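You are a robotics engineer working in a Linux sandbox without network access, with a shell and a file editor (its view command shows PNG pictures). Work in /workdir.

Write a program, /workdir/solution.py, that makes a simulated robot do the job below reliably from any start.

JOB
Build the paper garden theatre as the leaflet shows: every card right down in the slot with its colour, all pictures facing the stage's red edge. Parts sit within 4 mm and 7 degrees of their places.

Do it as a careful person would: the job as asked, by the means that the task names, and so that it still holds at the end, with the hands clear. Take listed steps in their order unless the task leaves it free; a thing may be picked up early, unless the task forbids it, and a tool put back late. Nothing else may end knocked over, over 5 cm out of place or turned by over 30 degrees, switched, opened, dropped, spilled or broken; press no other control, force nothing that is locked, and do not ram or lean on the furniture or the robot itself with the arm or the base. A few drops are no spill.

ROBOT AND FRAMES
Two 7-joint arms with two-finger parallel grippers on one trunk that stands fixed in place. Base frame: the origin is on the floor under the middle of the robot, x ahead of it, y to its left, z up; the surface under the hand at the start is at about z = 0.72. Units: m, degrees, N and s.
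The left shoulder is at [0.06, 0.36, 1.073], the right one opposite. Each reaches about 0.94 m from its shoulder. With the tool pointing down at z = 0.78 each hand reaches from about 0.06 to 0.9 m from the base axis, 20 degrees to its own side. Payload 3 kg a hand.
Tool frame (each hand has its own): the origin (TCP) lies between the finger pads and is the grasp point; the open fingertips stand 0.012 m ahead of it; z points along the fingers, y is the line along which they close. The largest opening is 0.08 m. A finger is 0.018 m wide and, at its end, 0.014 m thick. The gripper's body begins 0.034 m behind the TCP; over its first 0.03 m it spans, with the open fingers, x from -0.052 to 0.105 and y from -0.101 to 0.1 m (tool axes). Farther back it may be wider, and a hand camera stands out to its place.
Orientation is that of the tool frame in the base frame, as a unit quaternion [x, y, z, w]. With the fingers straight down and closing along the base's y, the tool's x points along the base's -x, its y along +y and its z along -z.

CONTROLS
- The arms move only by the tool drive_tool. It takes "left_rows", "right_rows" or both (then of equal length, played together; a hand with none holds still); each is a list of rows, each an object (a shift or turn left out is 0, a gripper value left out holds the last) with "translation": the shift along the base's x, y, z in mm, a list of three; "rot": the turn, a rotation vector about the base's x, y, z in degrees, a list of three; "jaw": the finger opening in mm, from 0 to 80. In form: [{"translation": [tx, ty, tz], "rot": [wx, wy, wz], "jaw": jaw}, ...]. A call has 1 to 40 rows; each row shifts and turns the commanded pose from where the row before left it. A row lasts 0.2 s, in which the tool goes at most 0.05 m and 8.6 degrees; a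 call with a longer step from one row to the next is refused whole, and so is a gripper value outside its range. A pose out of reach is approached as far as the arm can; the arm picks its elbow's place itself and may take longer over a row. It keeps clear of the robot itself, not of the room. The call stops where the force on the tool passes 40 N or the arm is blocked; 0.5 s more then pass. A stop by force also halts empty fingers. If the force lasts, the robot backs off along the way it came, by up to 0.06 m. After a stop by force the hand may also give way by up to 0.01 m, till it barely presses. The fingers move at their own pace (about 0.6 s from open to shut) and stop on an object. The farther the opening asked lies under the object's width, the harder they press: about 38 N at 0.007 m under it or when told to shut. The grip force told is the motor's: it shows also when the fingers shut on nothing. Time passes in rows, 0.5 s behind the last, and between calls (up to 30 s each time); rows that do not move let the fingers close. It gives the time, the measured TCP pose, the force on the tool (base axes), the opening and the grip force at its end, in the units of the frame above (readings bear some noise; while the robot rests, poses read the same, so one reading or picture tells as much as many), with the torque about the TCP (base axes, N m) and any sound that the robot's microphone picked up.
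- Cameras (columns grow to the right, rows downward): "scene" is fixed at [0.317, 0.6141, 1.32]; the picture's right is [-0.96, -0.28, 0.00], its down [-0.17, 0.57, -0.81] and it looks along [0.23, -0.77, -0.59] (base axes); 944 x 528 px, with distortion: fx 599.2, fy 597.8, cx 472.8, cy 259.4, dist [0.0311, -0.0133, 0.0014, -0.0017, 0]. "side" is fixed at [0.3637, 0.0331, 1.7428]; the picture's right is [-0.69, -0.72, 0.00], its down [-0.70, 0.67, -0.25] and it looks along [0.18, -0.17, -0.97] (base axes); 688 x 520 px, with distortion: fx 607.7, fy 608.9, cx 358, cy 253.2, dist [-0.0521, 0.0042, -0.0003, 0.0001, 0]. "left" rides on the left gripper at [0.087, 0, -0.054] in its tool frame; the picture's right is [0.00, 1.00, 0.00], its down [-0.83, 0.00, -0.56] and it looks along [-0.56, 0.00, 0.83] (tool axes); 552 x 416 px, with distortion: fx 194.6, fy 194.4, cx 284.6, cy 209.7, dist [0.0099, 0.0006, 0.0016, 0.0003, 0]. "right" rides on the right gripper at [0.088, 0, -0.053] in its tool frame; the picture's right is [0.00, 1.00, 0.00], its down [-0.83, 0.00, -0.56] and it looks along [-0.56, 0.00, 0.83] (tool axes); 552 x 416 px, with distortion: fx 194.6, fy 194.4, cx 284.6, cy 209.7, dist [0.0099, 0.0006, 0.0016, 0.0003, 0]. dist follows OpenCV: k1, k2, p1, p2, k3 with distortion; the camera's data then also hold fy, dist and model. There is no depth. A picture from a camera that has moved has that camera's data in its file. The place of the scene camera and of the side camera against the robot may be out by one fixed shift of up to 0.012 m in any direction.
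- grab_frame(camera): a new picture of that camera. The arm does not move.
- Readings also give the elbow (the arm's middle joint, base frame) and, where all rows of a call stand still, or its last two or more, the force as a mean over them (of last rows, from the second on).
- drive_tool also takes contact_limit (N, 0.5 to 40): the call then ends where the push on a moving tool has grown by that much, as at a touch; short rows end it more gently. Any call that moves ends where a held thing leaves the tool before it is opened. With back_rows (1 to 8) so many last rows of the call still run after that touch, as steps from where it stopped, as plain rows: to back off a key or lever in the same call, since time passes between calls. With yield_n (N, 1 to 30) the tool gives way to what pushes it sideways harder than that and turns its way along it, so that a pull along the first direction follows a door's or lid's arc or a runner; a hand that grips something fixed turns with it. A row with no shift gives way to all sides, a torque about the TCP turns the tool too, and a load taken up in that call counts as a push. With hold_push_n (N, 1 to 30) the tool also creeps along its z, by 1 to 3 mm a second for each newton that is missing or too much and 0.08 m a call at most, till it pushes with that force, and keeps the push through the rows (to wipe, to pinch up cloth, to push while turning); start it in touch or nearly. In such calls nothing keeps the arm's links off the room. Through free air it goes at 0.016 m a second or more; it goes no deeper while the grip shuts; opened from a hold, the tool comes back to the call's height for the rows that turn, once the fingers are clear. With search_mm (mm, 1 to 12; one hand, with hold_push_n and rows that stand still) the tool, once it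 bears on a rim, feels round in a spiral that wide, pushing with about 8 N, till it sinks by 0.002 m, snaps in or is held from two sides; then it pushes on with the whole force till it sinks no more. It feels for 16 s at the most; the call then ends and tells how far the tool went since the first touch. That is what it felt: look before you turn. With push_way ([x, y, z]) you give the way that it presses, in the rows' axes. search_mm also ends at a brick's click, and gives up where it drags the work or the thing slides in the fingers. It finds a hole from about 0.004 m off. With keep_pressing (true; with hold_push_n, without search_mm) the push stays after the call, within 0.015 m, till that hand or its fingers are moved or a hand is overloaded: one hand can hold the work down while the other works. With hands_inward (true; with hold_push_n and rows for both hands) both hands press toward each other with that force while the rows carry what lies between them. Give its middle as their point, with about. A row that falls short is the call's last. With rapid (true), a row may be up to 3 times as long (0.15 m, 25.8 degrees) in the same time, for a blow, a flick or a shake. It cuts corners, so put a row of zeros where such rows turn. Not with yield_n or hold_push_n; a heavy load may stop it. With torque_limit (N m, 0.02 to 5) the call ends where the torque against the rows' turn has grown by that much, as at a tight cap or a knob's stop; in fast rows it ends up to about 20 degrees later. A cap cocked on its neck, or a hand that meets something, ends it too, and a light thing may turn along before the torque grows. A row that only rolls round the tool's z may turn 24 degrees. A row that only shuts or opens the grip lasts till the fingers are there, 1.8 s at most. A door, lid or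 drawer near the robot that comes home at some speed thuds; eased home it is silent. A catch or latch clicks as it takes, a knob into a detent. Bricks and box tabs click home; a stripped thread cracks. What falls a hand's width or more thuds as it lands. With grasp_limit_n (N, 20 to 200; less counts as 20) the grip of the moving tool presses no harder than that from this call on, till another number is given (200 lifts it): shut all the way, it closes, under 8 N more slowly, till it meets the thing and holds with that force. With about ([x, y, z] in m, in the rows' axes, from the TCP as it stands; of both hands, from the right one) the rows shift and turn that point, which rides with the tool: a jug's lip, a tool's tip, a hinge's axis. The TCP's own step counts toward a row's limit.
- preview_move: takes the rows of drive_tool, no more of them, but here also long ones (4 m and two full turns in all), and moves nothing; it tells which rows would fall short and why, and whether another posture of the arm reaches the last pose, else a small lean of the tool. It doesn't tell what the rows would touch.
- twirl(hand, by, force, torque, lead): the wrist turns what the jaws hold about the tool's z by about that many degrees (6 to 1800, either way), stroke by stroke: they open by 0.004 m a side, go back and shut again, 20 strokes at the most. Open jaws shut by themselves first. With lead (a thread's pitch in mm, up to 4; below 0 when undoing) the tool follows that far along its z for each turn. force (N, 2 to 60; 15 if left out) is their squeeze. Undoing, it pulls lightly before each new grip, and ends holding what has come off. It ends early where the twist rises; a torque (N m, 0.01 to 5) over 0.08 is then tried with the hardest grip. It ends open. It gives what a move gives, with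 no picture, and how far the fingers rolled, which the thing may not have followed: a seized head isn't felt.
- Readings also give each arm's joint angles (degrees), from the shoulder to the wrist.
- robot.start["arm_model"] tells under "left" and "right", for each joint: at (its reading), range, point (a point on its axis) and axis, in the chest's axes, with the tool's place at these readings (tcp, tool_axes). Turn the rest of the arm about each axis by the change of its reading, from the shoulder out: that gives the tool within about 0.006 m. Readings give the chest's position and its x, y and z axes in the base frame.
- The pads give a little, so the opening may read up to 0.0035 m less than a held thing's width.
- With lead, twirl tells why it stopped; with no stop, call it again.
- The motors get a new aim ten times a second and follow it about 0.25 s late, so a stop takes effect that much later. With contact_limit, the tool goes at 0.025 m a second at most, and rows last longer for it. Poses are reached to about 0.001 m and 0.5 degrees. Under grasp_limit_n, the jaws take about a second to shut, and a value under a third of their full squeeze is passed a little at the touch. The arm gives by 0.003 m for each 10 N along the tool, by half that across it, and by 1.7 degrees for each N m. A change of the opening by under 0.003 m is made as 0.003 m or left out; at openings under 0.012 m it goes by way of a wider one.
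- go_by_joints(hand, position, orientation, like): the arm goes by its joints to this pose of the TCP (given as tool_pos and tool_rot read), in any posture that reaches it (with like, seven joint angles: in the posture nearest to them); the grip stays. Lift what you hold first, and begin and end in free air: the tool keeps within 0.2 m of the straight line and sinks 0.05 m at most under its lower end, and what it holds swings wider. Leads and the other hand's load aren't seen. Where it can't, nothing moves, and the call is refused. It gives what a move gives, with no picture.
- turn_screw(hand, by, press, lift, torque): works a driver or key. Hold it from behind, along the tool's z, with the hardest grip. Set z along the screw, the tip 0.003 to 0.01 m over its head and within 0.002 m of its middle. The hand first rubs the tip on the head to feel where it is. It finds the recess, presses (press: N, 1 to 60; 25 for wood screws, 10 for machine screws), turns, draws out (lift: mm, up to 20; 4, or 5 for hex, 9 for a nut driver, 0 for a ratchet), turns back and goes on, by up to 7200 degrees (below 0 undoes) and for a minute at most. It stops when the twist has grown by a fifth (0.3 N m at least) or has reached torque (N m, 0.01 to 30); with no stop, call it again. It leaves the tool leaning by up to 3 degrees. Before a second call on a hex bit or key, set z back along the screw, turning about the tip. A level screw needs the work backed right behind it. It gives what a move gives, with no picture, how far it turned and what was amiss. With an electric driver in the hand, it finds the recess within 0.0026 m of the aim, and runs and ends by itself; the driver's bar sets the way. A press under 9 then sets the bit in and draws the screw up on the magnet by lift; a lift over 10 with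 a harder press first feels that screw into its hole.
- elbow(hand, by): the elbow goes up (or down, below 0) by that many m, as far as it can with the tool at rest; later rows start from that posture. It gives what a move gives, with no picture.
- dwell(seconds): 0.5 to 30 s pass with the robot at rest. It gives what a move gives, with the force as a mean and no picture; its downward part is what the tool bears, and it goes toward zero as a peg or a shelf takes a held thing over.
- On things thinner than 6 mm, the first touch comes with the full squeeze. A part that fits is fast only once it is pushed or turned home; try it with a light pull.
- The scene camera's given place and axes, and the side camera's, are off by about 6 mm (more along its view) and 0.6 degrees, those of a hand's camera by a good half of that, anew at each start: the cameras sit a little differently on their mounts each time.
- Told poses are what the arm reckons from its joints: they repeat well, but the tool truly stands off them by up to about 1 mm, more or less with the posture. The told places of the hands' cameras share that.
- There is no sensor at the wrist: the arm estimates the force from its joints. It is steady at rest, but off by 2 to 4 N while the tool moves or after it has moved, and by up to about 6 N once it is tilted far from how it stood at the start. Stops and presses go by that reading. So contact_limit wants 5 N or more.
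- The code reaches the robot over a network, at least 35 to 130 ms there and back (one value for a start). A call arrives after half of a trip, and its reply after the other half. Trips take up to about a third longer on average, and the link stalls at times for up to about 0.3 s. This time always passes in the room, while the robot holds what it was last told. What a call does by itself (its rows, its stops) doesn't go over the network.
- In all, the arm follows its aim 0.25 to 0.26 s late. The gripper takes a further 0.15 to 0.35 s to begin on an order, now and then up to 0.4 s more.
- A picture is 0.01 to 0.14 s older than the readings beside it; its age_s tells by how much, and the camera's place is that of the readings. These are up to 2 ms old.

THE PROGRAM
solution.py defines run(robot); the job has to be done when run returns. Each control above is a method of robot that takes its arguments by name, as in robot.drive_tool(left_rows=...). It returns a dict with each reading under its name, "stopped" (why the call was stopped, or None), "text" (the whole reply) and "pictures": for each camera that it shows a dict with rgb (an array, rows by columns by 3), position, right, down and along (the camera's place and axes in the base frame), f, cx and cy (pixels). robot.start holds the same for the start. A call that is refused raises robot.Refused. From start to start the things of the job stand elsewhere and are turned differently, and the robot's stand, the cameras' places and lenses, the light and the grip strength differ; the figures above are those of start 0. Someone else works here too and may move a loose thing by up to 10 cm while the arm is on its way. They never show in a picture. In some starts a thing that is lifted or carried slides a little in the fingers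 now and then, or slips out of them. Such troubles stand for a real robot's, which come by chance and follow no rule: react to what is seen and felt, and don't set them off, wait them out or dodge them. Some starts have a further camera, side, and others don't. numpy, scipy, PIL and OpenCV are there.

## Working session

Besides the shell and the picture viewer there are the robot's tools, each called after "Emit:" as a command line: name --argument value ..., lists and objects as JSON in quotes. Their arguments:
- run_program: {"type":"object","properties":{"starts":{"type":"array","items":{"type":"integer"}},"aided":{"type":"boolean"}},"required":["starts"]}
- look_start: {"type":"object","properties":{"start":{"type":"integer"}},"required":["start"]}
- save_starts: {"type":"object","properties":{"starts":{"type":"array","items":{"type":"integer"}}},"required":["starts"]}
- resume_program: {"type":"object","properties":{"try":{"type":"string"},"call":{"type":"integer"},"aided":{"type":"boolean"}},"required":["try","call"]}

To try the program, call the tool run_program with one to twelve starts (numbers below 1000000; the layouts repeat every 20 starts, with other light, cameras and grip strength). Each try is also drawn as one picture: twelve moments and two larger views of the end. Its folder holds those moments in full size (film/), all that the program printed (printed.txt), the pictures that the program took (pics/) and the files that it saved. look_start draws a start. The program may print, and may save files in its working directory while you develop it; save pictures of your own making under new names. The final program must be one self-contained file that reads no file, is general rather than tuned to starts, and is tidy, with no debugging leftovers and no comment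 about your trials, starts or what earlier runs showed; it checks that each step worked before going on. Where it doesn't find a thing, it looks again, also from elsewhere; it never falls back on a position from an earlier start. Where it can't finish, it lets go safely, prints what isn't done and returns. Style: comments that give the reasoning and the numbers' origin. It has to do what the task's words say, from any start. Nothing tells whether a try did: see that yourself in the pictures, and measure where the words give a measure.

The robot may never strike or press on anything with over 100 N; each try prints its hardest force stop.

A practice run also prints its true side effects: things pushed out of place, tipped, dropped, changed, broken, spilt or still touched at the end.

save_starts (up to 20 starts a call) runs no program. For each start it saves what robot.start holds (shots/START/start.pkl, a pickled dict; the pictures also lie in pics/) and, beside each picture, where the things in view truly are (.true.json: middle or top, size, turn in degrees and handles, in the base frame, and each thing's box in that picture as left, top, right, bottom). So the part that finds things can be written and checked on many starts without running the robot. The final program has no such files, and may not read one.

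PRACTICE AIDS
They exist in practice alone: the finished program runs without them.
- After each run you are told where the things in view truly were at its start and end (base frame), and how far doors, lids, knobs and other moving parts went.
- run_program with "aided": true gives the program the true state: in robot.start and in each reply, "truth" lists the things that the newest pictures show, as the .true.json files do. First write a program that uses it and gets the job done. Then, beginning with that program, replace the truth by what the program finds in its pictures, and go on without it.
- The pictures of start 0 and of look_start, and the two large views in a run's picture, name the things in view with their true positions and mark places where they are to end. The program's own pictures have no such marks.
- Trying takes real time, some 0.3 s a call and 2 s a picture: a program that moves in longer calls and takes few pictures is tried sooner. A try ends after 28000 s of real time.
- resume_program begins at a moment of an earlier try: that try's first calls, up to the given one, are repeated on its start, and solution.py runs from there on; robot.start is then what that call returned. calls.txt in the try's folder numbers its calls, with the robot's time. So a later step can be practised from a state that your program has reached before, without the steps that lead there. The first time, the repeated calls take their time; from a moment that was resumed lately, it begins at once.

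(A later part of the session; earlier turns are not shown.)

```bash
cd /workdir; cat src/f_hand.py src/g_crew.py
```

```text
# ---------------------------------------------------------------------------
# The arms
# ---------------------------------------------------------------------------

UP = np.array([0.0, 0.0, 1.0])
DOWN = turn(y=180)   # fingers straight down, camera toward the robot


class Trouble(Exception):
    """A step didn't work. The job looks again and goes on from what it sees."""


def pointing(yaw, pitch=0.0):
    """Fingers down; a pitch above 0 leans them away from the camera's side."""
    return turn(z=yaw) @ turn(y=-np.asarray(pitch)) @ DOWN


def glides(start, goal):
    """Closely spaced poses from start to goal, for each way that the hand can spin."""
    leans, yaws = [], []
    for tool in (start, goal):
        leans.append(unit(np.cross(tool[:3, 2], UP)) * arccos(-tool[2, 2]))
        yaws.append(six_of(turn(*-leans[-1]) @ tool @ DOWN)[5])
    short = wrapped(yaws[1] - yaws[0])
    for spin in (short, short - np.copysign(360, short)):
        count = max(distance_between(start, goal) / 6, abs(spin) / 3, norm(leans[1] - leans[0]) / 3)
        share = np.linspace(0, 1, 2 + int(count))
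        yield (pose(start[:3, 3] + np.outer(share, goal[:3, 3] - start[:3, 3]))
               @ turn(*(leans[0] + np.outer(share, leans[1] - leans[0])).T)
               @ pointing(yaws[0] + share * spin))


class Hand:
    """One arm with its gripper and camera."""

    def __init__(self, robot, name):
        self.robot, self.name, self.side = robot, name, 1 if name == "left" else -1
        self.shoulder = 1000 * np.add(robot.start["chest position"],
                                      robot.start["arm_model"][name]["point"][0])
        self.other = None
        self.part = self.grip = self.width = None   # what it holds, and the tool's pose on it
        self.read(robot.start)
        self.mount = View(robot.start["pictures"][name], self.tool).told_mount
        self.white = np.zeros(2, np.float32)
        # Beside its own shoulder and high up, it is out of the other arm's way.
        self.rest = shift(420, 450 * self.side, 1070) @ DOWN

    def read(self, reply):
        self.tool = pose(1000 * np.array(reply[self.name + "_tool_pos"]),
                         Rotation.from_quat(reply[self.name + "_tool_rot"]).as_matrix())
        self.jaw = 1000 * reply[self.name + "_grip_width"]
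        if self.part:
            self.part.pose = self.tool @ inverse(self.grip)

    def solids(self):
        return gripper(self.tool, self.jaw)

    def strain(self, tools, limit=1.0):
        """How awkward these poses are, with the elbow straight up; infinite out of reach.

        From the arm's model: upper arm 326.6 mm, forearm 392.8 mm with its axis 12.1
        degrees off that line, then 88 mm aside and 207 mm along the tool to the TCP.
        """
        z = tools[..., :3, 2]
        flange = tools[..., :3, 3] - 207 * z - self.shoulder
        forearm, level = unit(flange), unit(np.cross(UP, flange))
        for _ in range(3):
            # The wrist's hinge is square to the tool; the elbow swings to keep it near level.
            hinge = unit(np.cross(forearm, z) + 0.6 * (level - z * dot(level, z)[..., None]))
            outward = np.cross(z, hinge)
            wrist = flange - 88 * outward
            stretch, way = norm(wrist), unit(wrist)
            droop = np.radians(12.1 + arccos((392.8 ** 2 + stretch ** 2 - 326.6 ** 2) / (2 * 392.8 * stretch)))
            forearm = way * np.cos(droop)[..., None] - unit(np.cross(way, level)) * np.sin(droop)[..., None]
        # The wrist bends back to -33 degrees; the last joint turns 164 degrees either way.
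        bend = np.degrees(np.arctan2(dot(forearm, outward), dot(forearm, z)))
        twist = np.degrees(np.arctan2(dot(tools[..., :3, 1], outward), -dot(tools[..., :3, 0], outward)))
        twist = np.abs(wrapped(twist - 45 * self.side))
        # Each of these is 0 while it is easy and 1 a little short of its limit.
        used = np.stack([(stretch - 670) / 43, (340 - stretch) / 60, (10 - bend) / 25,
                         (twist - 110) / 44, (340 - tools[..., 0, 3]) / 50]).clip(0)
        across = np.maximum(-self.side * tools[..., 1, 3] - 50, 0)
        return np.where(used.max(0) > limit, np.inf, (used ** 2).sum(0) + arccos(-z[..., 2]) / 40 + across / 300)

    def drive(self, rows, **options):
        try:
            reply = self.robot.drive_tool(**{self.name + "_rows": rows}, **options)
        except self.robot.Refused as refusal:
            raise Trouble(f"a move was refused: {refusal}")
        self.read(reply)
        self.other.read(reply)
        if self.part and (self.jaw < 0.4 * self.width or "left the tool" in (reply["stopped"] or "")):
            part, self.part = self.part, None
            part.last, part.pose = part.pose, None
            raise Trouble(f"the {part.name} slipped out of the {self.name} hand")
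        return reply["stopped"]

    def follow(self, path, pace=40.0, jaw=None, still=0, **options):
        """Go along poses at some mm and at most 8 degrees a row; tells why it stopped short."""
        count = max(distance_between(path[0], path[-1]) / pace,
                    angle_between(path[1:], path[:-1]).sum() / 6)
        marks = np.linspace(0, len(path) - 1, 2 + int(count))
        index = np.minimum(marks.astype(int), len(path) - 2)
        poses = path[index] @ step(six_of(inverse(path[index]) @ path[index + 1]) * (marks - index)[:, None])
        rows = [{"translation": (b - a)[:3, 3].tolist(), "rot": six_of(b @ inverse(a))[3:].tolist()}
                for a, b in zip(poses, poses[1:])] + [{}] * still
        if jaw is not None:
            rows[0]["jaw"] = jaw
        for first in range(0, len(rows), 40):
            stopped = self.drive(rows[first:first + 40], **options)
            if stopped:
                return stopped
        return None

    def move(self, goal, **options):
        """Go straight to a pose near by."""
        return self.follow(next(glides(self.tool, goal)), **options)

    def feel(self, goal, limit=6.5, pace=2.0):
        """Creep to a pose; tells whether something was touched before it."""
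        return bool(self.move(goal, pace=pace, contact_limit=limit))

    def set_jaw(self, jaw, **options):
        self.drive([{"jaw": jaw}], **options)

    def view(self):
        view = View(self.robot.grab_frame(camera=self.name)["pictures"][self.name], self.tool)
        view.pose, view.white = view.anchor @ self.mount, self.white
        view.fixed = self.solids()[:-1] + self.other.solids()
        return view


# ---------------------------------------------------------------------------
# Moving about and looking
# ---------------------------------------------------------------------------

MARGIN = 12.0   # air round a hand and its load on the way
SURE = 0.5      # a part that is there has a merit of 0.6 to 1.2; clutter has less


def cheapest(costs, extra, count=1):
    """The cheapest options and their totals. The slow extra cost is worked out only
    for as many as may still win by a clear step."""
    order = np.argsort(costs)[:np.isfinite(costs).sum()]
    totals = np.full(len(costs), np.inf)
    for first in range(0, len(order), 60):
        batch = order[first:first + 60]
        if (totals < costs[batch[0]] + 0.25).sum() >= count:
            break
        totals[batch] = costs[batch] + extra(batch)
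    best = np.argsort(totals)[:min(count, np.isfinite(totals).sum())]
    return best, totals[best]


class Crew:
    """Both hands in the room: they get about in it and measure what is there."""

    def __init__(self, robot):
        self.room = Room()
        self.hands = [Hand(robot, name) for name in ("right", "left")]
        self.hands[0].other, self.hands[1].other = self.hands[::-1]

    def obstacles(self, hand):
        things = self.room.kit(hand.part) + self.room.furniture + hand.other.solids()
        for part in self.room.parts:
            if part.pose is None and part.last is not None:
                # A fallen part may stand anywhere near, so keep above its height there.
                zone = Block(-150, 150, -150, 150, -STAGE_HEIGHT, part.shape.high[1])
                things.append(Thing("doubt", zone, where=shift(*part.last[:2, 3], self.room.stage.pose[2, 3])))
        return things

    def air(self, hand, tools, things=None):
        """The room round a hand and its load at each of these poses."""
        movers = gripper(tools, hand.jaw)
        if hand.part:
            movers.append(Thing("load", hand.part.shape, where=tools @ inverse(hand.grip)))
        return gaps(movers, self.obstacles(hand) if things is None else things, MARGIN)

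    def way(self, hand, goal):
        """Legs to a pose: straight if that is free, else up, across and down."""
        def free(path, need, things=None):
            return (np.isfinite(hand.strain(path, 1.12)[1:]).all()
                    and self.air(hand, path, things).min() >= need)

        start = hand.tool
        for path in glides(start, goal):
            if free(path, MARGIN):
                return [path]
        snug = min(self.air(hand, goal[None])[0], 3.0) - 0.5
        for level in max(start[2, 3], goal[2, 3]) + np.arange(0, 250, 10):
            first, last = shift(z=level - start[2, 3]) @ start, shift(z=level - goal[2, 3]) @ goal
            rise, fall = next(glides(start, first)), next(glides(last, goal))
            for path in glides(first, last):
                # Straight up is the way out of anywhere, unless the other hand is there.
                if free(path, MARGIN) and free(fall, snug) and free(rise, 2.0, hand.other.solids()):
                    return [rise, path, fall]
        raise Trouble(f"the {hand.name} hand has no free way")

    def travel(self, hand, goal):
        pace = 25.0 if hand.part else 40.0
        legs = self.way(hand, goal)
        for path in legs:
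            for _ in range(3):
                if distance_between(hand.tool, path[-1]) < 2.5 and angle_between(hand.tool, path[-1]) < 1:
                    break
                # Rows count from the commanded pose, so the start's small error goes along.
                if hand.follow(path, pace, still=2 * (path is legs[-1])):
                    raise Trouble(f"the {hand.name} hand was stopped on its way")
                path = next(glides(hand.tool, path[-1]))
            else:
                raise Trouble(f"the {hand.name} hand doesn't get there")

    def park(self, hand):
        self.travel(hand, hand.rest)

    def view_from(self, hand, tool):
        self.travel(hand, tool)
        return hand.view()

    def screen(self, views, target, *more):
        """Mark in the views what other things hide of the target."""
        return [view.cover(view.fixed + self.room.kit(target) + list(more)) for view in views]

    def viewpoints(self, hand, points, front, like, distance, count, target=None):
        """Poses from which a hand's camera shows most of a flat patch, each from another
        side, with the hand turned as nearly 'like' a given pose as may be."""
        bearing, slope = np.radians(grid(np.arange(0, 360, 20), [15, 30, 45, 60, 75]).T)
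        ways = np.c_[np.cos(slope) * np.cos(bearing), np.cos(slope) * np.sin(bearing), np.sin(slope)]
        ways, far = np.tile(ways, (3, 1)), np.repeat([1.0, 1.3, 1.7], len(ways))
        eyes = points.mean(0) + ways * (distance * far)[:, None]
        shown = open_lines(eyes, points, self.room.kit(target) + hand.other.solids())
        facing = ways @ front
        worth = shown * (0.2 + np.maximum(facing, -0.8 * facing)) / far
        turns = np.r_[like[None], pointing(*grid(np.arange(0, 360, 30), [-20, 0, 20]).T)][:, :3, :3]
        tools = pose(eyes[:, None] - turns @ hand.mount[:3, 3], turns)
        # The fingers fill the picture from 19 degrees under its middle.
        seen = place(inverse(tools @ hand.mount), points.mean(0))
        eye, kind = np.nonzero((np.abs(seen[..., 0]) < 0.7 * seen[..., 2])
                               & (np.abs(seen[..., 1] + 0.25 * seen[..., 2]) < 0.35 * seen[..., 2]))
        tools = tools[eye, kind]
        costs = hand.strain(tools) / 5 + angle_between(tools, like) / 300 - np.log(worth[eye] + 1e-3)
        chosen = []
        for _ in range(count):
            best, _ = cheapest(costs, lambda i: np.where(self.air(hand, tools[i]) < MARGIN, np.inf, 0))
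            if len(best):
                chosen.append(tools[best[0]])
                costs[arccos(ways[eye] @ ways[eye[best[0]]]) < 40] = np.inf
        if len(chosen) < 2:
            raise Trouble(f"the {hand.name} hand finds no place to look from")
        return chosen

    def look(self, hand, part, where, like):
        """Two close views of a part that is taken to be at 'where'."""
        shape = part.shape
        points = place(where, np.c_[shape.spots, np.zeros(len(shape.spots))])
        tools = self.viewpoints(hand, points, where[:3, 2], like, 85 + shape.span / 2, 2, part)
        tools.sort(key=lambda tool: distance_between(tool, hand.tool))
        return [self.view_from(hand, tool) for tool in tools]

    def measure(self, part, views, guess):
        """The part's pose near a guess, or None where the views don't show it."""
        shape, views = part.shape, self.screen(views, part)
        starts = guess, climb(shape, [guess] * 4, views, 4.0)[0][0]
        fits = [fit(shape, start, views, (5, 5, 5, 5, 5, 5))[0] for start in starts]
        merits = merit(shape, np.array(fits), views) + (0.03, 0)
        where = fits[merits.argmax()]
        # Most cards stand or lie level, and knowing that makes the rest more exact.
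        axis = np.abs(where[2, :3]).argmax()
        lean = np.cross(where[2, :3], np.eye(3)[axis] * np.sign(where[2, axis]))
        if norm(lean) < np.sin(np.radians(6)):
            level = jiggled(shape, where, np.r_[0, 0, 0, -np.degrees(lean)])
            level = fit(shape, level, views, np.r_[5, 5, 5, np.where(np.arange(3) == axis, 5, 0.02)])[0]
            if merit(shape, level[None], views)[0] > merits.max() - 0.06:
                where = level
        return where if merits.max() > SURE else None

    def register(self, views):
        """Measure the stage anew: the board creeps, and each posture has its own error."""
        stage = self.room.stage
        where = fit(stage.shape, stage.pose, self.screen(views, stage), (3, 3, 0.5, 0.02, 0.02, 1),
                    (10, 8, 6, 5, 4, 3, 3))[0]
        found = rate(stage.shape, where[None], views)[0][0] > 0.3
        if found:
            self.room.set_stage(where)
        return found

    def find_stage(self):
        """Search the table from high above all that stands on it."""
        shape, hand, views = self.room.stage.shape, self.hands[0], []
        x, y, yaw = grid(np.arange(380, 900, 6), np.arange(-450, 300, 6), np.arange(0, 360, 6)).T
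        places = shift(x, y, 720 + BOARD + STAGE_HEIGHT) @ turn(z=yaw)
        for pair in (((560, -280), (560, -20)), ((660, -150), (460, -150)), ((600, 100), (600, -400))):
            for spot in pair:
                view = self.view_from(hand, shift(*spot, 1060) @ pointing(0, -15))
                views.append(view.cover(view.fixed))
            hopes = best_apart(shape, places, merit(shape, places, views[-2:], 4), 12, 15)
            hopes, merits = climb(shape, hopes, views, np.array([4, 4, 2, 0, 0, 3]))
            if merits[0] > 0.5:
                self.room.set_stage(hopes[0])
                return
        raise Trouble("the stage is not to be seen")

    def circle_stage(self, hand):
        """Views of the stage with the hand spun and leant, all above the tallest card."""
        spot = place(self.room.stage.pose, (-10, 0, TALLEST + 31))
        outward = unit((spot - hand.shoulder) * (1, 1, 0))
        yaw = np.degrees(np.arctan2(outward[1], outward[0]))
        while dot(spot - hand.shoulder, outward) > 770:   # 40 mm short of full stretch
            spot -= 5 * outward
        tools = [pose(spot - back * outward + up * UP) @ pointing(yaw + spin, pitch)
                 for spin, pitch, back, up in ((-90, 0, 0, 0), (-45, 0, 50, 70), (0, 0, 0, 0), (0, 22, 50, 0),
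                                               (0, -25, 70, 20), (45, 0, 50, 70), (90, 0, 0, 0))]
        return [self.view_from(hand, tool) for tool in tools if np.isfinite(hand.strain(tool))]

    def calibrate(self, hand, views):
        """Find the camera's true mount, and its colour cast from the stage's green."""
        stage = self.room.stage
        hand.mount, where = hand_eye(stage.shape, stage.pose, self.screen(views, stage), views[0].told_mount)
        self.room.set_stage(where)
        spots, greens = np.c_[stage.shape.spots, np.zeros(len(stage.shape.spots))], []
        for view in views:
            pixels, shows = view.project(place(inverse(view.pose) @ where, spots)[None])
            greens.append(sample(view.chroma, pixels)[shows])
        hand.white = np.median(np.vstack(greens), 0) - chroma(LAWN)

    def sweep(self, hand, height, spin):
        """Views over this hand's half of the board, from wherever the hand has room."""
        views = []
        for x, y in ((-260, 170), (-160, 170), (-60, 170), (-60, 320), (-160, 320), (-260, 320)):
            axes = (self.room.stage.pose @ pointing(-spin * hand.side, 10))[:3, :3]
            eye = place(self.room.stage.pose, (x + spin, (y + spin) * hand.side, height))
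            tool = pose(eye - axes @ hand.mount[:3, 3], axes)
            if np.isfinite(hand.strain(tool)) and self.air(hand, tool[None])[0] >= MARGIN:
                views.append(self.view_from(hand, tool))
        return views

    def find_standing(self, group, views):
        """Find parts of one kind that stand on the board. The clearest is taken first, so
        that what it hides is known when the next is looked for."""
        x, y, yaw = grid(np.arange(*BOARD_X, 5), np.arange(*BOARD_Y, 5), [0, 90]).T
        places = self.room.stage.pose @ shift(x, y, -STAGE_HEIGHT) @ turn(z=yaw) @ UPRIGHT
        hopes = {part: places for part in group if part.pose is None}
        # Wherever a card stands, a holder hides its foot.
        holders = Thing("holders", Block(*BOARD_X, *BOARD_Y, 0, HOLDER + 2),
                        where=self.room.stage.pose @ shift(z=-STAGE_HEIGHT))
        while hopes:
            views, finds = self.screen(views, None, holders), {}
            for part, poses in hopes.items():
                feet = place(poses, (0, HOLDER / 2, 0))
                poses = poses[np.min([thing.shape.gap(place(inverse(thing.pose), feet))
                                      for thing in self.room.kit()], 0) > 15]
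                merits = merit(part.shape, poses, views, 4)
                hopes[part] = poses[np.argsort(-merits)[:2000]]
                finds[part] = climb(part.shape, best_apart(part.shape, poses, merits, 8, 15), views,
                                    np.array([3, 0.5, 3, 0, 2, 0]), (4, 3, 2, 1, 0, 0), 30)
            part = max(finds, key=lambda part: finds[part][1][0])
            if finds[part][1][0] < SURE:
                break
            part.pose = finds[part][0][0]
            del hopes[part]
        # Cards of one kind look much alike, so deal the places out again, all at once.
        found = [part for part in group if part.pose is not None]
        table = np.zeros((len(found), len(found)))
        for row, tenant in zip(table, found):
            self.screen(views, tenant, holders)
            row[:] = [merit(part.shape, tenant.pose[None], views, 1)[0] for part in found]
        for where, index in zip([part.pose for part in found], linear_sum_assignment(-table)[1]):
            found[index].pose = where

    def survey(self):
        """Find the stage, calibrate both cameras and find the parts."""
        for hand in self.hands[::-1]:
            self.park(hand)
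        self.find_stage()
        circles, parts = {}, self.room.parts
        for hand in self.hands:
            circles[hand] = self.circle_stage(hand)
            self.calibrate(hand, circles[hand])
            self.park(hand)
        # The big parts are found from high up; then it is safe to go low for the small ones.
        for groups, height in (((parts[10:15], parts[15:17], parts[17:]), 217), ((parts[:10],), 142)):
            views = []
            for spin in (0, 45):
                if any(part.pose is None for group in groups for part in group):
                    for hand in self.hands:
                        views += self.sweep(hand, height, spin)
                        self.park(hand)
                    for group in groups:
                        self.find_standing(group, views)
        for part in parts:
            if part.pose is not None:
                self.room.add_holder(part)
        for hand in self.hands[::-1]:
            self.calibrate(hand, circles[hand])
            hand.set_jaw(opening(CARD))

    def likely_poses(self, part, centre, count):
        """Random poses of a fallen part near a place, each let down onto what is there."""
        room, shape, dice = self.room, part.shape, np.random.default_rng(1)
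        corner, heights = centre[:2] - 400, np.zeros((400, 400), np.float32)
        outlines = [place(thing.pose, thing.shape.skin) for thing in room.kit(part) + room.furniture[:2]]
        for points in sorted(outlines, key=lambda points: points[:, 2].max()):
            hull = cv2.convexHull(np.int32((points[:, :2] - corner) / 2))
            cv2.fillConvexPoly(heights, hull, float(points[:, 2].max()))
        # Most lie flat, many lean a little on something, a few stand or lean steeply.
        kind = dice.choice(4, count, p=(0.4, 0.25, 0.1, 0.25))
        slope = np.choose(kind, (0, dice.uniform(3, 30, count), 90, dice.uniform(30, 90, count)))
        roll = np.where(kind == 2, dice.choice([0, 0, 90, 180, 270], count), dice.uniform(0, 360, count))
        poses = (shift(*(centre[:2] + dice.normal(0, 55, (count, 2)).clip(-200, 200)).T)
                 @ turn(z=dice.uniform(0, 360, count)) @ turn(x=slope) @ turn(z=roll)
                 @ turn(y=[0, 180])[dice.integers(2, size=count)] @ pose(-shape.middle))
        points = np.vstack([along_edge(shape.rings[-1], shape.span / 8)[0], shape.spots[::3]])
        points = place(poses, np.c_[points, np.zeros(len(points))])
        cells = np.int32((points[..., :2] - corner) / 2)
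        poses[:, 2, 3] += (heights[cells[..., 1], cells[..., 0]] - points[..., 2]).max(1) + CARD / 2
        slots = [room.seat_of(part)] + [thing.pose for thing in room.fittings[1:]]
        return np.r_[poses, slots]

    def search_near(self, part, centre):
        """Look for a fallen part round a place; tells whether it was found."""
        shape = part.shape
        hand = min(self.hands, key=lambda hand: norm(hand.shoulder - centre))
        self.park(hand.other)
        ground = np.c_[centre[:2] + grid(*[np.arange(-60, 61, 20)] * 2), np.full(49, self.room.stage.pose[2, 3] + 2)]
        tools = self.viewpoints(hand, ground, UP, hand.tool, 150 + shape.span / 2, 4)
        views = self.screen([self.view_from(hand, tool) for tool in tools], part)
        poses = self.likely_poses(part, centre, 300000)
        poses, merits = climb(shape, best_apart(shape, poses, merit(shape, poses, views, 5), 60, shape.span / 7),
                              views, np.array([4, 4, 4, 8, 8, 8]))
        solid = gaps([Thing("hope", shape, where=poses)], self.room.kit(part) + self.room.furniture) > -3
        merits -= 0.2 * ~solid
        for guess in best_apart(shape, poses[merits > SURE - 0.15], merits[merits > SURE - 0.15], 3, shape.span / 3):
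            part.pose = self.measure(part, views + self.look(hand, part, guess, hand.tool), guess)
            if part.pose is not None:
                return True
        return False

    def hunt(self, part):
        """Look for a lost part where it was last, then all over the board."""
        tiles = place(self.room.stage.pose, grid([-130, 30], np.arange(-320, 321, 160), [0]))
        if part.last is not None:
            last = place(part.last, part.shape.middle)
            tiles = np.vstack([last, tiles[np.argsort(norm(tiles - last))]])
        if not any(self.search_near(part, centre) for centre in tiles):
            raise Trouble(f"the {part.name} is not to be found")
```

```bash
cd /workdir; cat src/h_route.py src/i_job.py; cat dev/wrap.py dev/mk.sh dev/h.py
```

```text
# ---------------------------------------------------------------------------
# Which hand takes a part how
# ---------------------------------------------------------------------------

STANDOFF = 55.0   # from here the fingers come straight in
LIFT = 25.0       # enough to be out of any slot

# One hand's hold on a part. 'tip' is by how much the part is tipped as it is taken,
# 'meeting' where the other hand presents it, if it comes from there.
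Hold = namedtuple("Hold", "hand grip width tip meeting")


def crowding(air):
    """What it costs to have only so many mm of room."""
    return np.where(air < 2.2, np.inf, np.maximum(5.5 - air, 0) / 4)


class Site:
    """What each grip costs one hand where a part is taken or set."""

    def __init__(self, hand, part, where, grips, things, seating):
        # Out at arm's length a standing card may be tipped in the play of its slot.
        most = 9 if part.shape.span < 100 else 4.5
        self.all_tips = most * np.array([0, 1 / 3, -1 / 3, 2 / 3, -2 / 3, 1, -1])
        tools = (where @ tipped(self.all_tips))[:, None] @ grips.poses
        costs = (np.maximum(hand.strain(tools), hand.strain(shift(z=2 * LIFT) @ tools))
                 + 2 * np.abs(self.all_tips)[:, None] / most)
        costs[1:, (grips.widths > CARD) | (where[2, 1] < 0.95)] = np.inf
        choice = costs.argmin(0), np.arange(len(grips.poses))
        self.tools, self.costs, self.tips = tools[choice], costs[choice], self.all_tips[choice[0]]
        self.widths, self.things, self.seating = grips.widths, things, seating
        self.known = np.full(len(self.costs), np.nan)

    def crowding(self, which):
        new = which[np.isnan(self.known[which])]
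        if len(new):
            # Fingertips that take a card by its edges are meant to touch what it lies on.
            tools = self.tools[new] @ shift(z=-3.0 * (self.widths[new] > CARD))
            stages = [tools, shift(z=LIFT / 2) @ tools, shift(z=LIFT) @ tools]
            if not self.seating:
                stages += [tools @ shift(z=-STANDOFF / 2), tools @ shift(z=-STANDOFF)]
            jaws = np.tile(opening(self.widths[new]), len(stages))
            air = gaps(gripper(np.concatenate(stages), jaws), self.things, 7.0)
            self.known[new] = crowding(air.reshape(len(stages), -1).min(0))
        return self.known[which]


class Route:
    """The holds that bring a part from where it is to its seat: one if that can be, else
    with one or two hand-overs, as for a card that lies flat and is first taken by its edges."""

    def __init__(self, crew, part, grips):
        self.room, self.part, self.grips = crew.room, part, grips
        self.things = crew.room.kit(part) + crew.room.furniture
        self.picks, self.seats = ({hand: Site(hand, part, where, grips, self.things, seating) for hand in crew.hands}
                                  for where, seating in ((part.pose, False), (crew.room.seat_of(part), True)))
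        self.by_faces = np.where(grips.widths > CARD, np.inf, grips.costs)
        self.holds, self.tip = self.direct() or self.handed_over()

    def hold(self, hand, index, meeting=None):
        tip = self.picks[hand].tips[index] if meeting is None else 0.0
        return Hold(hand, self.grips.poses[index], self.grips.widths[index], tip, meeting)

    def direct(self):
        options = []
        for hand, pick in self.picks.items():
            seat = self.seats[hand]
            best, total = cheapest(self.by_faces + pick.costs + seat.costs,
                                   lambda i: pick.crowding(i) + seat.crowding(i))
            options += [(cost, [self.hold(hand, i)], seat.tips[i]) for i, cost in zip(best, total)]
        return min(options, key=lambda option: option[0])[1:] if options else None

    def varied(self, costs, extra, count):
        """The cheapest grips that clearly differ from each other, with their totals."""
        costs, poses = costs.copy(), self.grips.poses
        for _ in range(count):
            best, total = cheapest(costs, extra)
            if not len(best):
                return
            yield best[0], total[0]
            costs[(distance_between(poses, poses[best[0]]) < self.part.shape.span / 8)
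                  & (angle_between(poses, poses[best[0]]) < 25)] = np.inf

    def sharing(self, hold, which):
        """What it costs to take these grips while the other hand has its hold."""
        poses, giver = self.grips.poses[which], opening(hold.width)
        takers = gripper(np.concatenate([poses, poses @ shift(z=-20)]), opening(CARD))
        air = gaps(takers, gripper(hold.grip, giver) + gripper(hold.grip @ shift(z=-20), giver), 10.0)
        return crowding(air.reshape(2, -1).min(0) - 3)

    def meeting(self, hold, grip):
        """Where the two hands can meet with ease, over the free front of the board, each
        pointing toward the other; with what that costs."""
        right, left = (hold.grip, grip)[::-hold.hand.side]
        across = unit(right[:3, 2] - left[:3, 2])
        down = unit(right[:3, 2] + left[:3, 2] + 0.01 * np.cross(across, right[:3, 1] + 0.1 * right[:3, 0]))
        frame = pose((right[:3, 3] + left[:3, 3]) / 2, np.c_[np.cross(down, across), across, -down])
        y, z, yaw, roll, pitch = grid([0, -50, 50], [130, 170, 210], [0, -25, 25], [0, -20, 20],
                                      np.arange(0, 360, 20)).T
        poses = (pose(place(self.room.stage.pose, np.c_[0 * y - 125, y, z]))
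                 @ turn(z=yaw) @ turn(x=roll) @ turn(y=pitch) @ inverse(frame))
        costs = z / 300 + sum(np.maximum(hand.strain(poses @ g), hand.strain(poses @ g @ shift(z=-STANDOFF)))
                              for hand, g in ((hold.hand, hold.grip), (hold.hand.other, grip)))

        def cramped(i):
            movers = gripper(poses[i] @ hold.grip, 80) + gripper(poses[i] @ grip, 80)
            movers.append(Thing("load", self.part.shape, where=poses[i]))
            return np.where(gaps(movers, self.things) < 25, np.inf, 0)

        best, total = cheapest(costs, cramped)
        return (poses[best[0]], total[0]) if len(best) else (None, np.inf)

    def onward(self, hold, total, last):
        """Holds in which the other hand can take over, and then seat the part if it is the last."""
        hand, seat = hold.hand.other, self.seats[hold.hand.other]
        # Fingers that point the same way can't both be there.
        costs = np.where(self.grips.poses[:, :3, 2] @ hold.grip[:3, 2] > 0.3, np.inf, self.by_faces)
        extra = lambda i: self.sharing(hold, i) + (seat.crowding(i) if last else 0)
        for index, cost in self.varied(costs + (seat.costs if last else 0), extra, 3 if last else 6):
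            meeting, strain = self.meeting(hold, self.grips.poses[index])
            if meeting is not None:
                yield self.hold(hand, index, meeting), total + cost + strain / 2, seat.tips[index]

    def handed_over(self):
        firsts = [(self.hold(hand, index), cost) for hand, pick in self.picks.items()
                  for index, cost in self.varied(self.grips.costs + pick.costs, pick.crowding, 6)]
        firsts.sort(key=lambda first: first[1])
        options = [(total, [first, last], tip) for first, cost in firsts
                   for last, total, tip in self.onward(first, cost, True)]
        for first, cost in firsts:
            if not options:
                options = [(total, [first, middle, last], tip)
                           for middle, more, _ in self.onward(first, cost, False)
                           for last, total, tip in self.onward(middle, more, True)]
        if not options:
            raise Trouble(f"there is no way to get the {self.part.name} from where it is into its slot")
        return min(options, key=lambda option: option[0])[1:]


# ---------------------------------------------------------------------------
# The job
# ---------------------------------------------------------------------------

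TRIES = 8   # for each part


class Builder(Crew):

    def __init__(self, robot):
        super().__init__(robot)
        self.grips = {}

    def route(self, part):
        if part not in self.grips:
            self.grips[part] = Grips(*map(np.concatenate, zip(face_grips(part.shape), edge_grips(part.shape))))
        return Route(self, part, self.grips[part])

    def update(self, part, views):
        """Measure a part again; if it isn't where it was, it counts as lost."""
        part.last, part.pose = part.pose, self.measure(part, views, part.pose)
        if part.pose is None:
            raise Trouble(f"the {part.name} is not where it was")

    def update_held(self, giver, views):
        """Measure a part in one hand from the other's views."""
        where = self.measure(giver.part, views, giver.part.pose)
        if where is None:
            raise Trouble(f"the {giver.part.name} doesn't show in the {giver.name} hand")
        giver.part.pose, giver.grip = where, inverse(where) @ giver.tool

    def take(self, part, hold, views):
        """Grip a part where it rests, or where the other hand holds it, and get it clear."""
        hand, giver = hold.hand, hold.hand.other
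        aim = lambda: part.pose @ tipped(hold.tip) @ hold.grip
        self.travel(hand, aim() @ shift(z=-STANDOFF))
        # One more view from right before the grip makes up for changes since the others.
        views = views + [hand.view()]
        if giver.part:
            self.update_held(giver, views)
        else:
            self.update(part, views)
        goal, by_edges = aim(), hold.width > CARD
        hand.move(goal @ shift(z=-STANDOFF + 5), jaw=opening(hold.width), still=2)
        try:
            touched = hand.feel(goal @ shift(z=-6))
            if not touched and by_edges:
                # Down to what it lies on, then back by as much as the arm gave at the touch.
                if hand.feel(goal @ shift(z=3), limit=5.0, pace=1.0):
                    hand.move(hand.tool @ shift(z=-1.5), still=2)
            elif touched or hand.feel(goal):
                raise Trouble(f"the fingers met something on their way to the {part.name}")
            # Edge to edge a card gets the lightest grip that there is.
            hand.set_jaw(0, grasp_limit_n=20 if by_edges else 200)
            if abs(hand.jaw - hold.width) > (6 if by_edges else 1.5):
                raise Trouble(f"the grip on the {part.name} is {hand.jaw:.1f} mm wide, not {hold.width:.1f}")
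        except Trouble:
            self.let_go(hand, hold.width, goal @ shift(z=-STANDOFF))
            raise
        # The pads square the card up to them; what is left is its shift and turn between them.
        hand.grip = hold.grip @ step(six_of(inverse(goal) @ hand.tool) * (1, 0, 1, 0, 1, 0))
        hand.width = hold.width
        if giver.part:
            giver.part, hand.part = None, part
            self.let_go(giver, giver.width, giver.tool @ shift(z=-STANDOFF - 20))
            self.park(giver)
        else:
            hand.part = part
            hand.move(shift(z=LIFT) @ hand.tool, pace=6.0)

    def let_go(self, hand, width, away):
        hand.part = None
        hand.drive([{"jaw": min(max(opening(width), hand.jaw + 8), 80)}, {}])
        hand.move(away, pace=12.0)
        if hand.jaw > opening(CARD) + 3:
            hand.set_jaw(opening(CARD))

    def correct_grip(self, hand):
        """See from the other hand how a part sits in this one, against the stage."""
        part, stage = hand.part, self.room.stage.pose
        try:
            views = self.look(hand.other, part, part.pose, hand.other.tool)
        finally:
            self.park(hand.other)
        tool = hand.tool
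        if self.register(views):
            seen = self.measure(part, views, tool @ inverse(hand.grip))
            change = stage @ inverse(self.room.stage.pose)
            self.room.set_stage(stage)
            if seen is not None:
                slid = six_of(inverse(hand.grip) @ inverse(change @ seen) @ tool)
                hand.grip = hand.grip @ step(slid * (1, 0, 1, 0, 1, 0))

    def sink(self, hand, aim, heights):
        """Lower a part over its place, mending the sideways error at each height on the
        way. Tells how far above its place it ends."""
        for height in heights:
            if hand.feel(shift(z=height) @ aim):
                break
        return hand.tool[2, 3] - aim[2, 3]

    def seat(self, hand, tip):
        """Set the held part into its slot and let go of it."""
        part, entry = hand.part, hand.part.entry
        aim = lambda: self.room.seat_of(part) @ tipped(tip) @ hand.grip
        self.travel(hand, shift(z=entry + 16) @ aim())
        if not self.register([hand.view()]):
            raise Trouble("the stage is not where it was")
        # A tipped card would jam when it leans by more than the slot's play; it drops
        # the rest of the way. A tab is in after 4 mm, a notch only in its second half.
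        lowest = max(1.0, entry - 1 / np.tan(np.radians(abs(tip) + 0.1)))
        inside = max(9.0 if entry == TAB else 5.0, lowest + 1)
        # The slots take a card from 1 mm off across and 2 mm off along.
        for count, (along, across) in enumerate(((0, 0), (0, 0), (0, 1.2), (0, -1.2), (2.5, 0), (-2.5, 0),
                                                 (5, 0), (-5, 0), (2.5, 1.2), (-2.5, -1.2))):
            if count == 1 and part.shape.span > 100:
                self.correct_grip(hand)
            goal = pose(self.room.seat_of(part)[:3, :3] @ (along, 0, across)) @ aim()
            if self.sink(hand, goal, (entry + 9, entry + 5, entry + 2, entry - 3, lowest)) < inside:
                self.let_go(hand, CARD, shift(z=STANDOFF - 10) @ hand.tool)
                part.pose = self.room.seat_of(part)
                return
            hand.move(shift(z=entry + 14) @ goal, pace=6.0)
        raise Trouble(f"the {part.name} doesn't go into its slot")

    def set_down(self, hand):
        """Put a held part back where it was taken, or gently onto the board's free front."""
        part = hand.part
        tools = [part.last @ hand.grip]
        for y in (0, -50, 50):
            for tool in (self.room.seat_of(part) @ hand.grip, hand.tool):
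                spot = place(self.room.stage.pose, (-150, y, -STAGE_HEIGHT))
                card = place(tool @ inverse(hand.grip), part.shape.skin)
                tools.append(pose(spot - np.r_[card[:, :2].mean(0), card[:, 2].min()]) @ tool)
        for tool in tools:
            above = shift(z=LIFT) @ tool
            if np.isfinite(hand.strain(above)) and self.air(hand, above[None])[0] > 3:
                self.travel(hand, above)
                self.sink(hand, tool, (15, 8, -2))
                self.let_go(hand, hand.width, hand.tool @ shift(z=-STANDOFF))
                return

    def install(self, part):
        """Bring one part home, and see that it is."""
        if part.pose is None:
            self.hunt(part)
        hand, route = None, self.route(part)
        # What a look shows may call for another grip, or for the other hand and its own look.
        for _ in range(2):
            first = route.holds[0]
            if first.hand is not hand:
                hand = first.hand
                self.park(hand.other)
                views = self.look(hand, part, part.pose, part.pose @ first.grip)
                self.update(part, views)
                if self.room.is_home(part):
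                    return
                if distance_between(part.pose, part.last) > 3 or angle_between(part.pose, part.last) > 3:
                    route = self.route(part)
        self.take(part, route.holds[0], views)
        for hold in route.holds[1:]:
            giver, hand = hold.hand.other, hold.hand
            self.travel(giver, hold.meeting @ giver.grip)
            views = self.look(hand, part, part.pose, part.pose @ hold.grip)
            self.update_held(giver, views)
            self.take(part, hold, views)
        self.seat(hand, route.tip)
        self.update(part, self.look(hand, part, part.pose, hand.tool))
        if not self.room.is_home(part):
            raise Trouble("the {} is {:.1f} mm and {:.1f} degrees off".format(part.name, *self.room.misplacement(part)))

    def recover(self):
        """Get both hands empty, so that the next try starts afresh."""
        for hand in self.hands:
            try:
                if hand.part:
                    self.set_down(hand)
            except Trouble as trouble:
                print(trouble)
            if not hand.part and hand.jaw < opening(CARD) - 3:
                hand.move(shift(z=LIFT) @ hand.tool, pace=12.0)
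                hand.set_jaw(opening(CARD))

    def build(self):
        """Install the first part that isn't home, until all are or one has had its tries."""
        tries = dict.fromkeys(self.room.parts, 0)
        while True:
            part = next((part for part in self.room.parts if not self.room.is_home(part)), None)
            if part is None or tries[part] == TRIES:
                return
            tries[part] += 1
            try:
                self.install(part)
            except Trouble as trouble:
                print(f"{trouble}; looking again")
                self.recover()


def run(robot):
    builder = Builder(robot)
    try:
        builder.survey()
        builder.build()
        for hand in builder.hands:
            builder.park(hand)
    except Trouble as trouble:
        print(trouble)
    left = [part.name for part in builder.room.parts if not builder.room.is_home(part)]
    print("Not done: " + ", ".join(left) if left else "The theatre is built.")


# ===== development wrapper =====
import pickle, time, traceback
np.set_printoptions(precision=1, suppress=True, linewidth=220)
LOG = open('log.txt', 'w'); T0 = time.time(); G = {'n': 0, 'truth': [], 'clock': 0, 'calls': 0, 'pics': 0}
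def P(*a): print(f"[{G['calls']} {G['clock']:.0f}s {time.time()-T0:.0f}r]", *a, file=LOG, flush=True)
_print = print
def print(*a, **k):
    if k: return _print(*a, **k)
    P('PRINT', *a); _print(*a)
class Spy:
    def __init__(s, r): s.r = r; s.start = r.start; s.Refused = r.Refused
    def __getattr__(s, n):
        def call(**k):
            if n == 'drive_tool': inject(s, k)
            r = getattr(s.r, n)(**k); G['calls'] += 1; G['clock'] = r.get('clock', G['clock'])
            if r.get('truth'): G['truth'] = r['truth']
            if r.get('stopped') or r.get('sound'):
                h = 'left' if 'left_rows' in k else 'right'
                P('STOP', h, (r['stopped'] or '')[:95], r.get('sound'), np.array(r[h+'_tool_pos'])*1000, r[h+'_wrist_force'], r[h+'_grip_width'])
            G['last'] = r
            return r
        return call
def inject(spy, k): pass
def truth_of(part, near):
    key = part.name.split()[-1]
    T = [t for t in G['truth'] if key in t['name']]
    if not T: return ''
    t = min(T, key=lambda t: norm(1000*np.array(t['centre'])-near))
    return f"err {near-1000*np.array(t['centre'])} true yaw {t['yaw']} tilt {t['tilt']} z {t['foot_top_z']}"
def around(cls, name, after):
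    f = getattr(cls, name)
    def g(self, *a, **k):
        out = f(self, *a, **k); after(self, out, *a, **k); return out
    setattr(cls, name, g)
def dump(self, tag, views, **more):
    G['n'] += 1
    pickle.dump(dict(views=[v.dev for v in views], poses=[v.pose for v in views], stage=self.room.stage.pose,
        parts={p.name: p.pose for p in self.room.parts}, holders=[(f.shape.high[0], f.pose) for f in self.room.fittings[1:]], **more), open(f"m{G['n']:03d}_{tag}.pkl", 'wb'))
    return G['n']
def a_view(self, v):
    p = dict(G['last']['pictures'][self.name]); G['pics'] += 1
    cv2.imwrite(f"p{G['pics']:03d}.png", p.pop('rgb')[..., ::-1])
    v.dev = dict(n=G['pics'], cam=p, hand=self.name, tool=self.tool, jaw=self.jaw, white=self.white, other=(self.other.tool, self.other.jaw))
around(Hand, 'view', a_view)
def a_measure(self, out, part, views, guess):
    w = guess if out is None else out
    e, c, vis = rate(part.shape, w[None], views); n = dump(self, 'measure', views, part=part.name, guess=guess, out=out)
    P('  measure', n, part.name, 'NONE' if out is None else six_of(inverse(guess) @ out), f'e{e[0]:.2f} c{c[0]:.2f} v{vis[0]:.2f}', truth_of(part, place(w, part.shape.middle)))
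around(Crew, 'measure', a_measure)
def a_register(self, out, views):
    s = self.room.stage; n = dump(self, 'register', views)
    P('  register', n, out, np.round(six_of(s.pose), 2).tolist(), f'e{rate(s.shape, s.pose[None], views)[0][0]:.2f}')
around(Crew, 'register', a_register)
around(Crew, 'find_stage', lambda self, out: P('stage', six_of(self.room.stage.pose)))
around(Crew, 'calibrate', lambda self, out, hand, views: P('calib', dump(self, 'calib', views), hand.name, len(views), np.round(six_of(inverse(views[0].told_mount) @ hand.mount), 2).tolist(), np.round(six_of(self.room.stage.pose), 2).tolist(), np.round(hand.white, 2).tolist()))
around(Crew, 'find_standing', lambda self, out, group, views: P('standing', dump(self, 'standing', views), len(views), [(p.name[:5], None if p.pose is None else (inverse(self.room.stage.pose) @ p.pose)[:2, 3].round().tolist()) for p in group]))
around(Builder, 'route', lambda self, r, part: P('route', part.name, ' > '.join(f"{h.hand.name}({h.grip[0,3]:.0f},{h.grip[1,3]:.0f}) z{h.grip[:3,2]} w{h.width:.0f} t{h.tip:.0f}" for h in r.holds), f'T{r.tip:.0f}'))
around(Builder, 'take', lambda self, out, part, hold, views: P('  took', part.name, f'jaw {hold.hand.jaw:.1f}', six_of(inverse(hold.grip) @ hold.hand.grip), G['last'][hold.hand.name+'_joint angles'], truth_of(part, place(part.pose, part.shape.middle))))
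around(Builder, 'sink', lambda self, out, hand, aim, heights: P('  sink', f'{out:.1f}', (hand.tool-aim)[:2, 3], G['last'][hand.name+'_wrist_force'], truth_of(hand.part, place(hand.part.pose, hand.part.shape.middle))))
around(Builder, 'install', lambda self, out, part: P('HOME', part.name, np.array(self.room.misplacement(part))))
_run = run
def run(robot):
    try: _run(Spy(robot))
    except Exception:
        P(traceback.format_exc()); _print(traceback.format_exc()[-600:])
    P('END')
#!/bin/bash
# mk.sh [extra dev files]: builds solution.py
cd /workdir; cat src/[0a-z]_*.py "$@" > solution.py; python3 -m py_compile solution.py; wc -l solution.py
import sys,pickle,time,os,glob
for f in sorted(glob.glob('/workdir/src/[a-z]_*.py')): exec(compile(open(f).read(),f,'exec'))
np.set_printoptions(precision=2,suppress=True,linewidth=200)
def save(name,rgb): cv2.imwrite(f'/workdir/v/{name}.png',np.clip(rgb,0,255).astype(np.uint8)[...,::-1])
def L(run,s,n): return pickle.load(open(f'/workdir/runs/{run:03d}_start{s}/{n}.pkl','rb'))
OFF={0:(0,0),1:(150,100),13:(150,100),2:(100,-100),3:(150,-50),4:(50,50),10:(50,50),5:(50,0),19:(50,0),6:(50,-50),7:(-50,0),8:(-50,-50),16:(-50,-50),9:(50,-100),11:(0,100),12:(0,100),14:(-50,100),15:(0,-100),17:(0,50),18:(150,50)}
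def true_stage(s): o=OFF[s%20]; return shift(610+o[0],-120+o[1],743)
HOME={'bird':(-70,-208),'tree':(5,-140),'butterfly':(-70,-276),'lupin':(-145,-344),'tulip':(-145,-208),'daisy':(-145,-276),'watering can':(-70,-344),'toadstool':(-70,-140),'rose':(-145,-140),'gate':(5,-208),'backdrop':(82,200),'green arch':(-92,200),'yellow arch':(24,200),'purple arch':(-150,200),'pink arch':(-34,200),'right comb':(-30,315),'left comb':(-30,360),'sign':(75,-290)}
def home(n,S): return S@shift(*HOME[n],-17)@(turn(z=90) if 'comb' in n else np.eye(4))@UPRIGHT
def V(run,s,n,h,M=None,things=()):
    p=L(run,s,n); hp=p[h+'_hand']; T=pose(1000*np.array(hp[0]),Rotation.from_quat(hp[1]).as_matrix())
    v=View(p,T); v.jaw=hp[2]*1000
    if M is not None: v.pose=v.anchor@M[0]; v.white=M[1]
    return v.cover(gripper(T,v.jaw)[:-1]+list(things))
def overlay(v,things,col=(0,255,255),gain=1.0,im=None):
    if im is None: im=np.clip(v.rgb*gain,0,255).astype(np.uint8)
    for t in things:
        for r in t.shape.rings:
            c=place(inverse(v.pose)@t.pose,np.c_[r,np.full(len(r),t.shape.faces[1])])
            if c[:,2].min()>10: cv2.polylines(im,[np.int32(8*(c[:,:2]/c[:,2:]*v.f+v.centre))],True,col,1,cv2.LINE_AA,shift=3)
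    return im

import glob as _g
def load(run,s,n):
    """A Builder and the views of dump n."""
    d=f'/workdir/runs/{run:03d}_start{s}/'; D=pickle.load(open(_g.glob(d+f'm{n:03d}_*.pkl')[0],'rb'))
    class R: start=pickle.load(open('/workdir/shots/0/start.pkl','rb'))
    B=Builder(R); B.room.set_stage(D['stage'])
    for p in B.room.parts: p.pose=D['parts'][p.name]
    for half,w in D['holders']: B.room.fittings.append(Thing('holder',Block(-half,half,0,HOLDER,-8,8),where=w))
    views=[]
    for q,w in zip(D['views'],D['poses']):
        v=View(dict(q['cam'],rgb=cv2.imread(d+f"p{q['n']:03d}.png")[...,::-1]),q['tool']); v.pose=w; v.white=q['white']; v.fixed=gripper(q['tool'],q['jaw'])[:-1]+gripper(*q['other']); v.n=q['n']; views.append(v)
    part=next((p for p in B.room.parts if p.name==D.get('part')),None)
    return B,views,part,D
def crops(views,things,centre,half=200,gain=1.3):
    out=[]
    for v in views:
        c=place(inverse(v.pose),centre); px=np.int32(np.clip(c[:2]/c[2]*v.f+v.centre,half,v.size-half))
        out.append(overlay(v,things,gain=gain)[px[1]-half:px[1]+half,px[0]-half:px[0]+half])
    return np.hstack(out)
```

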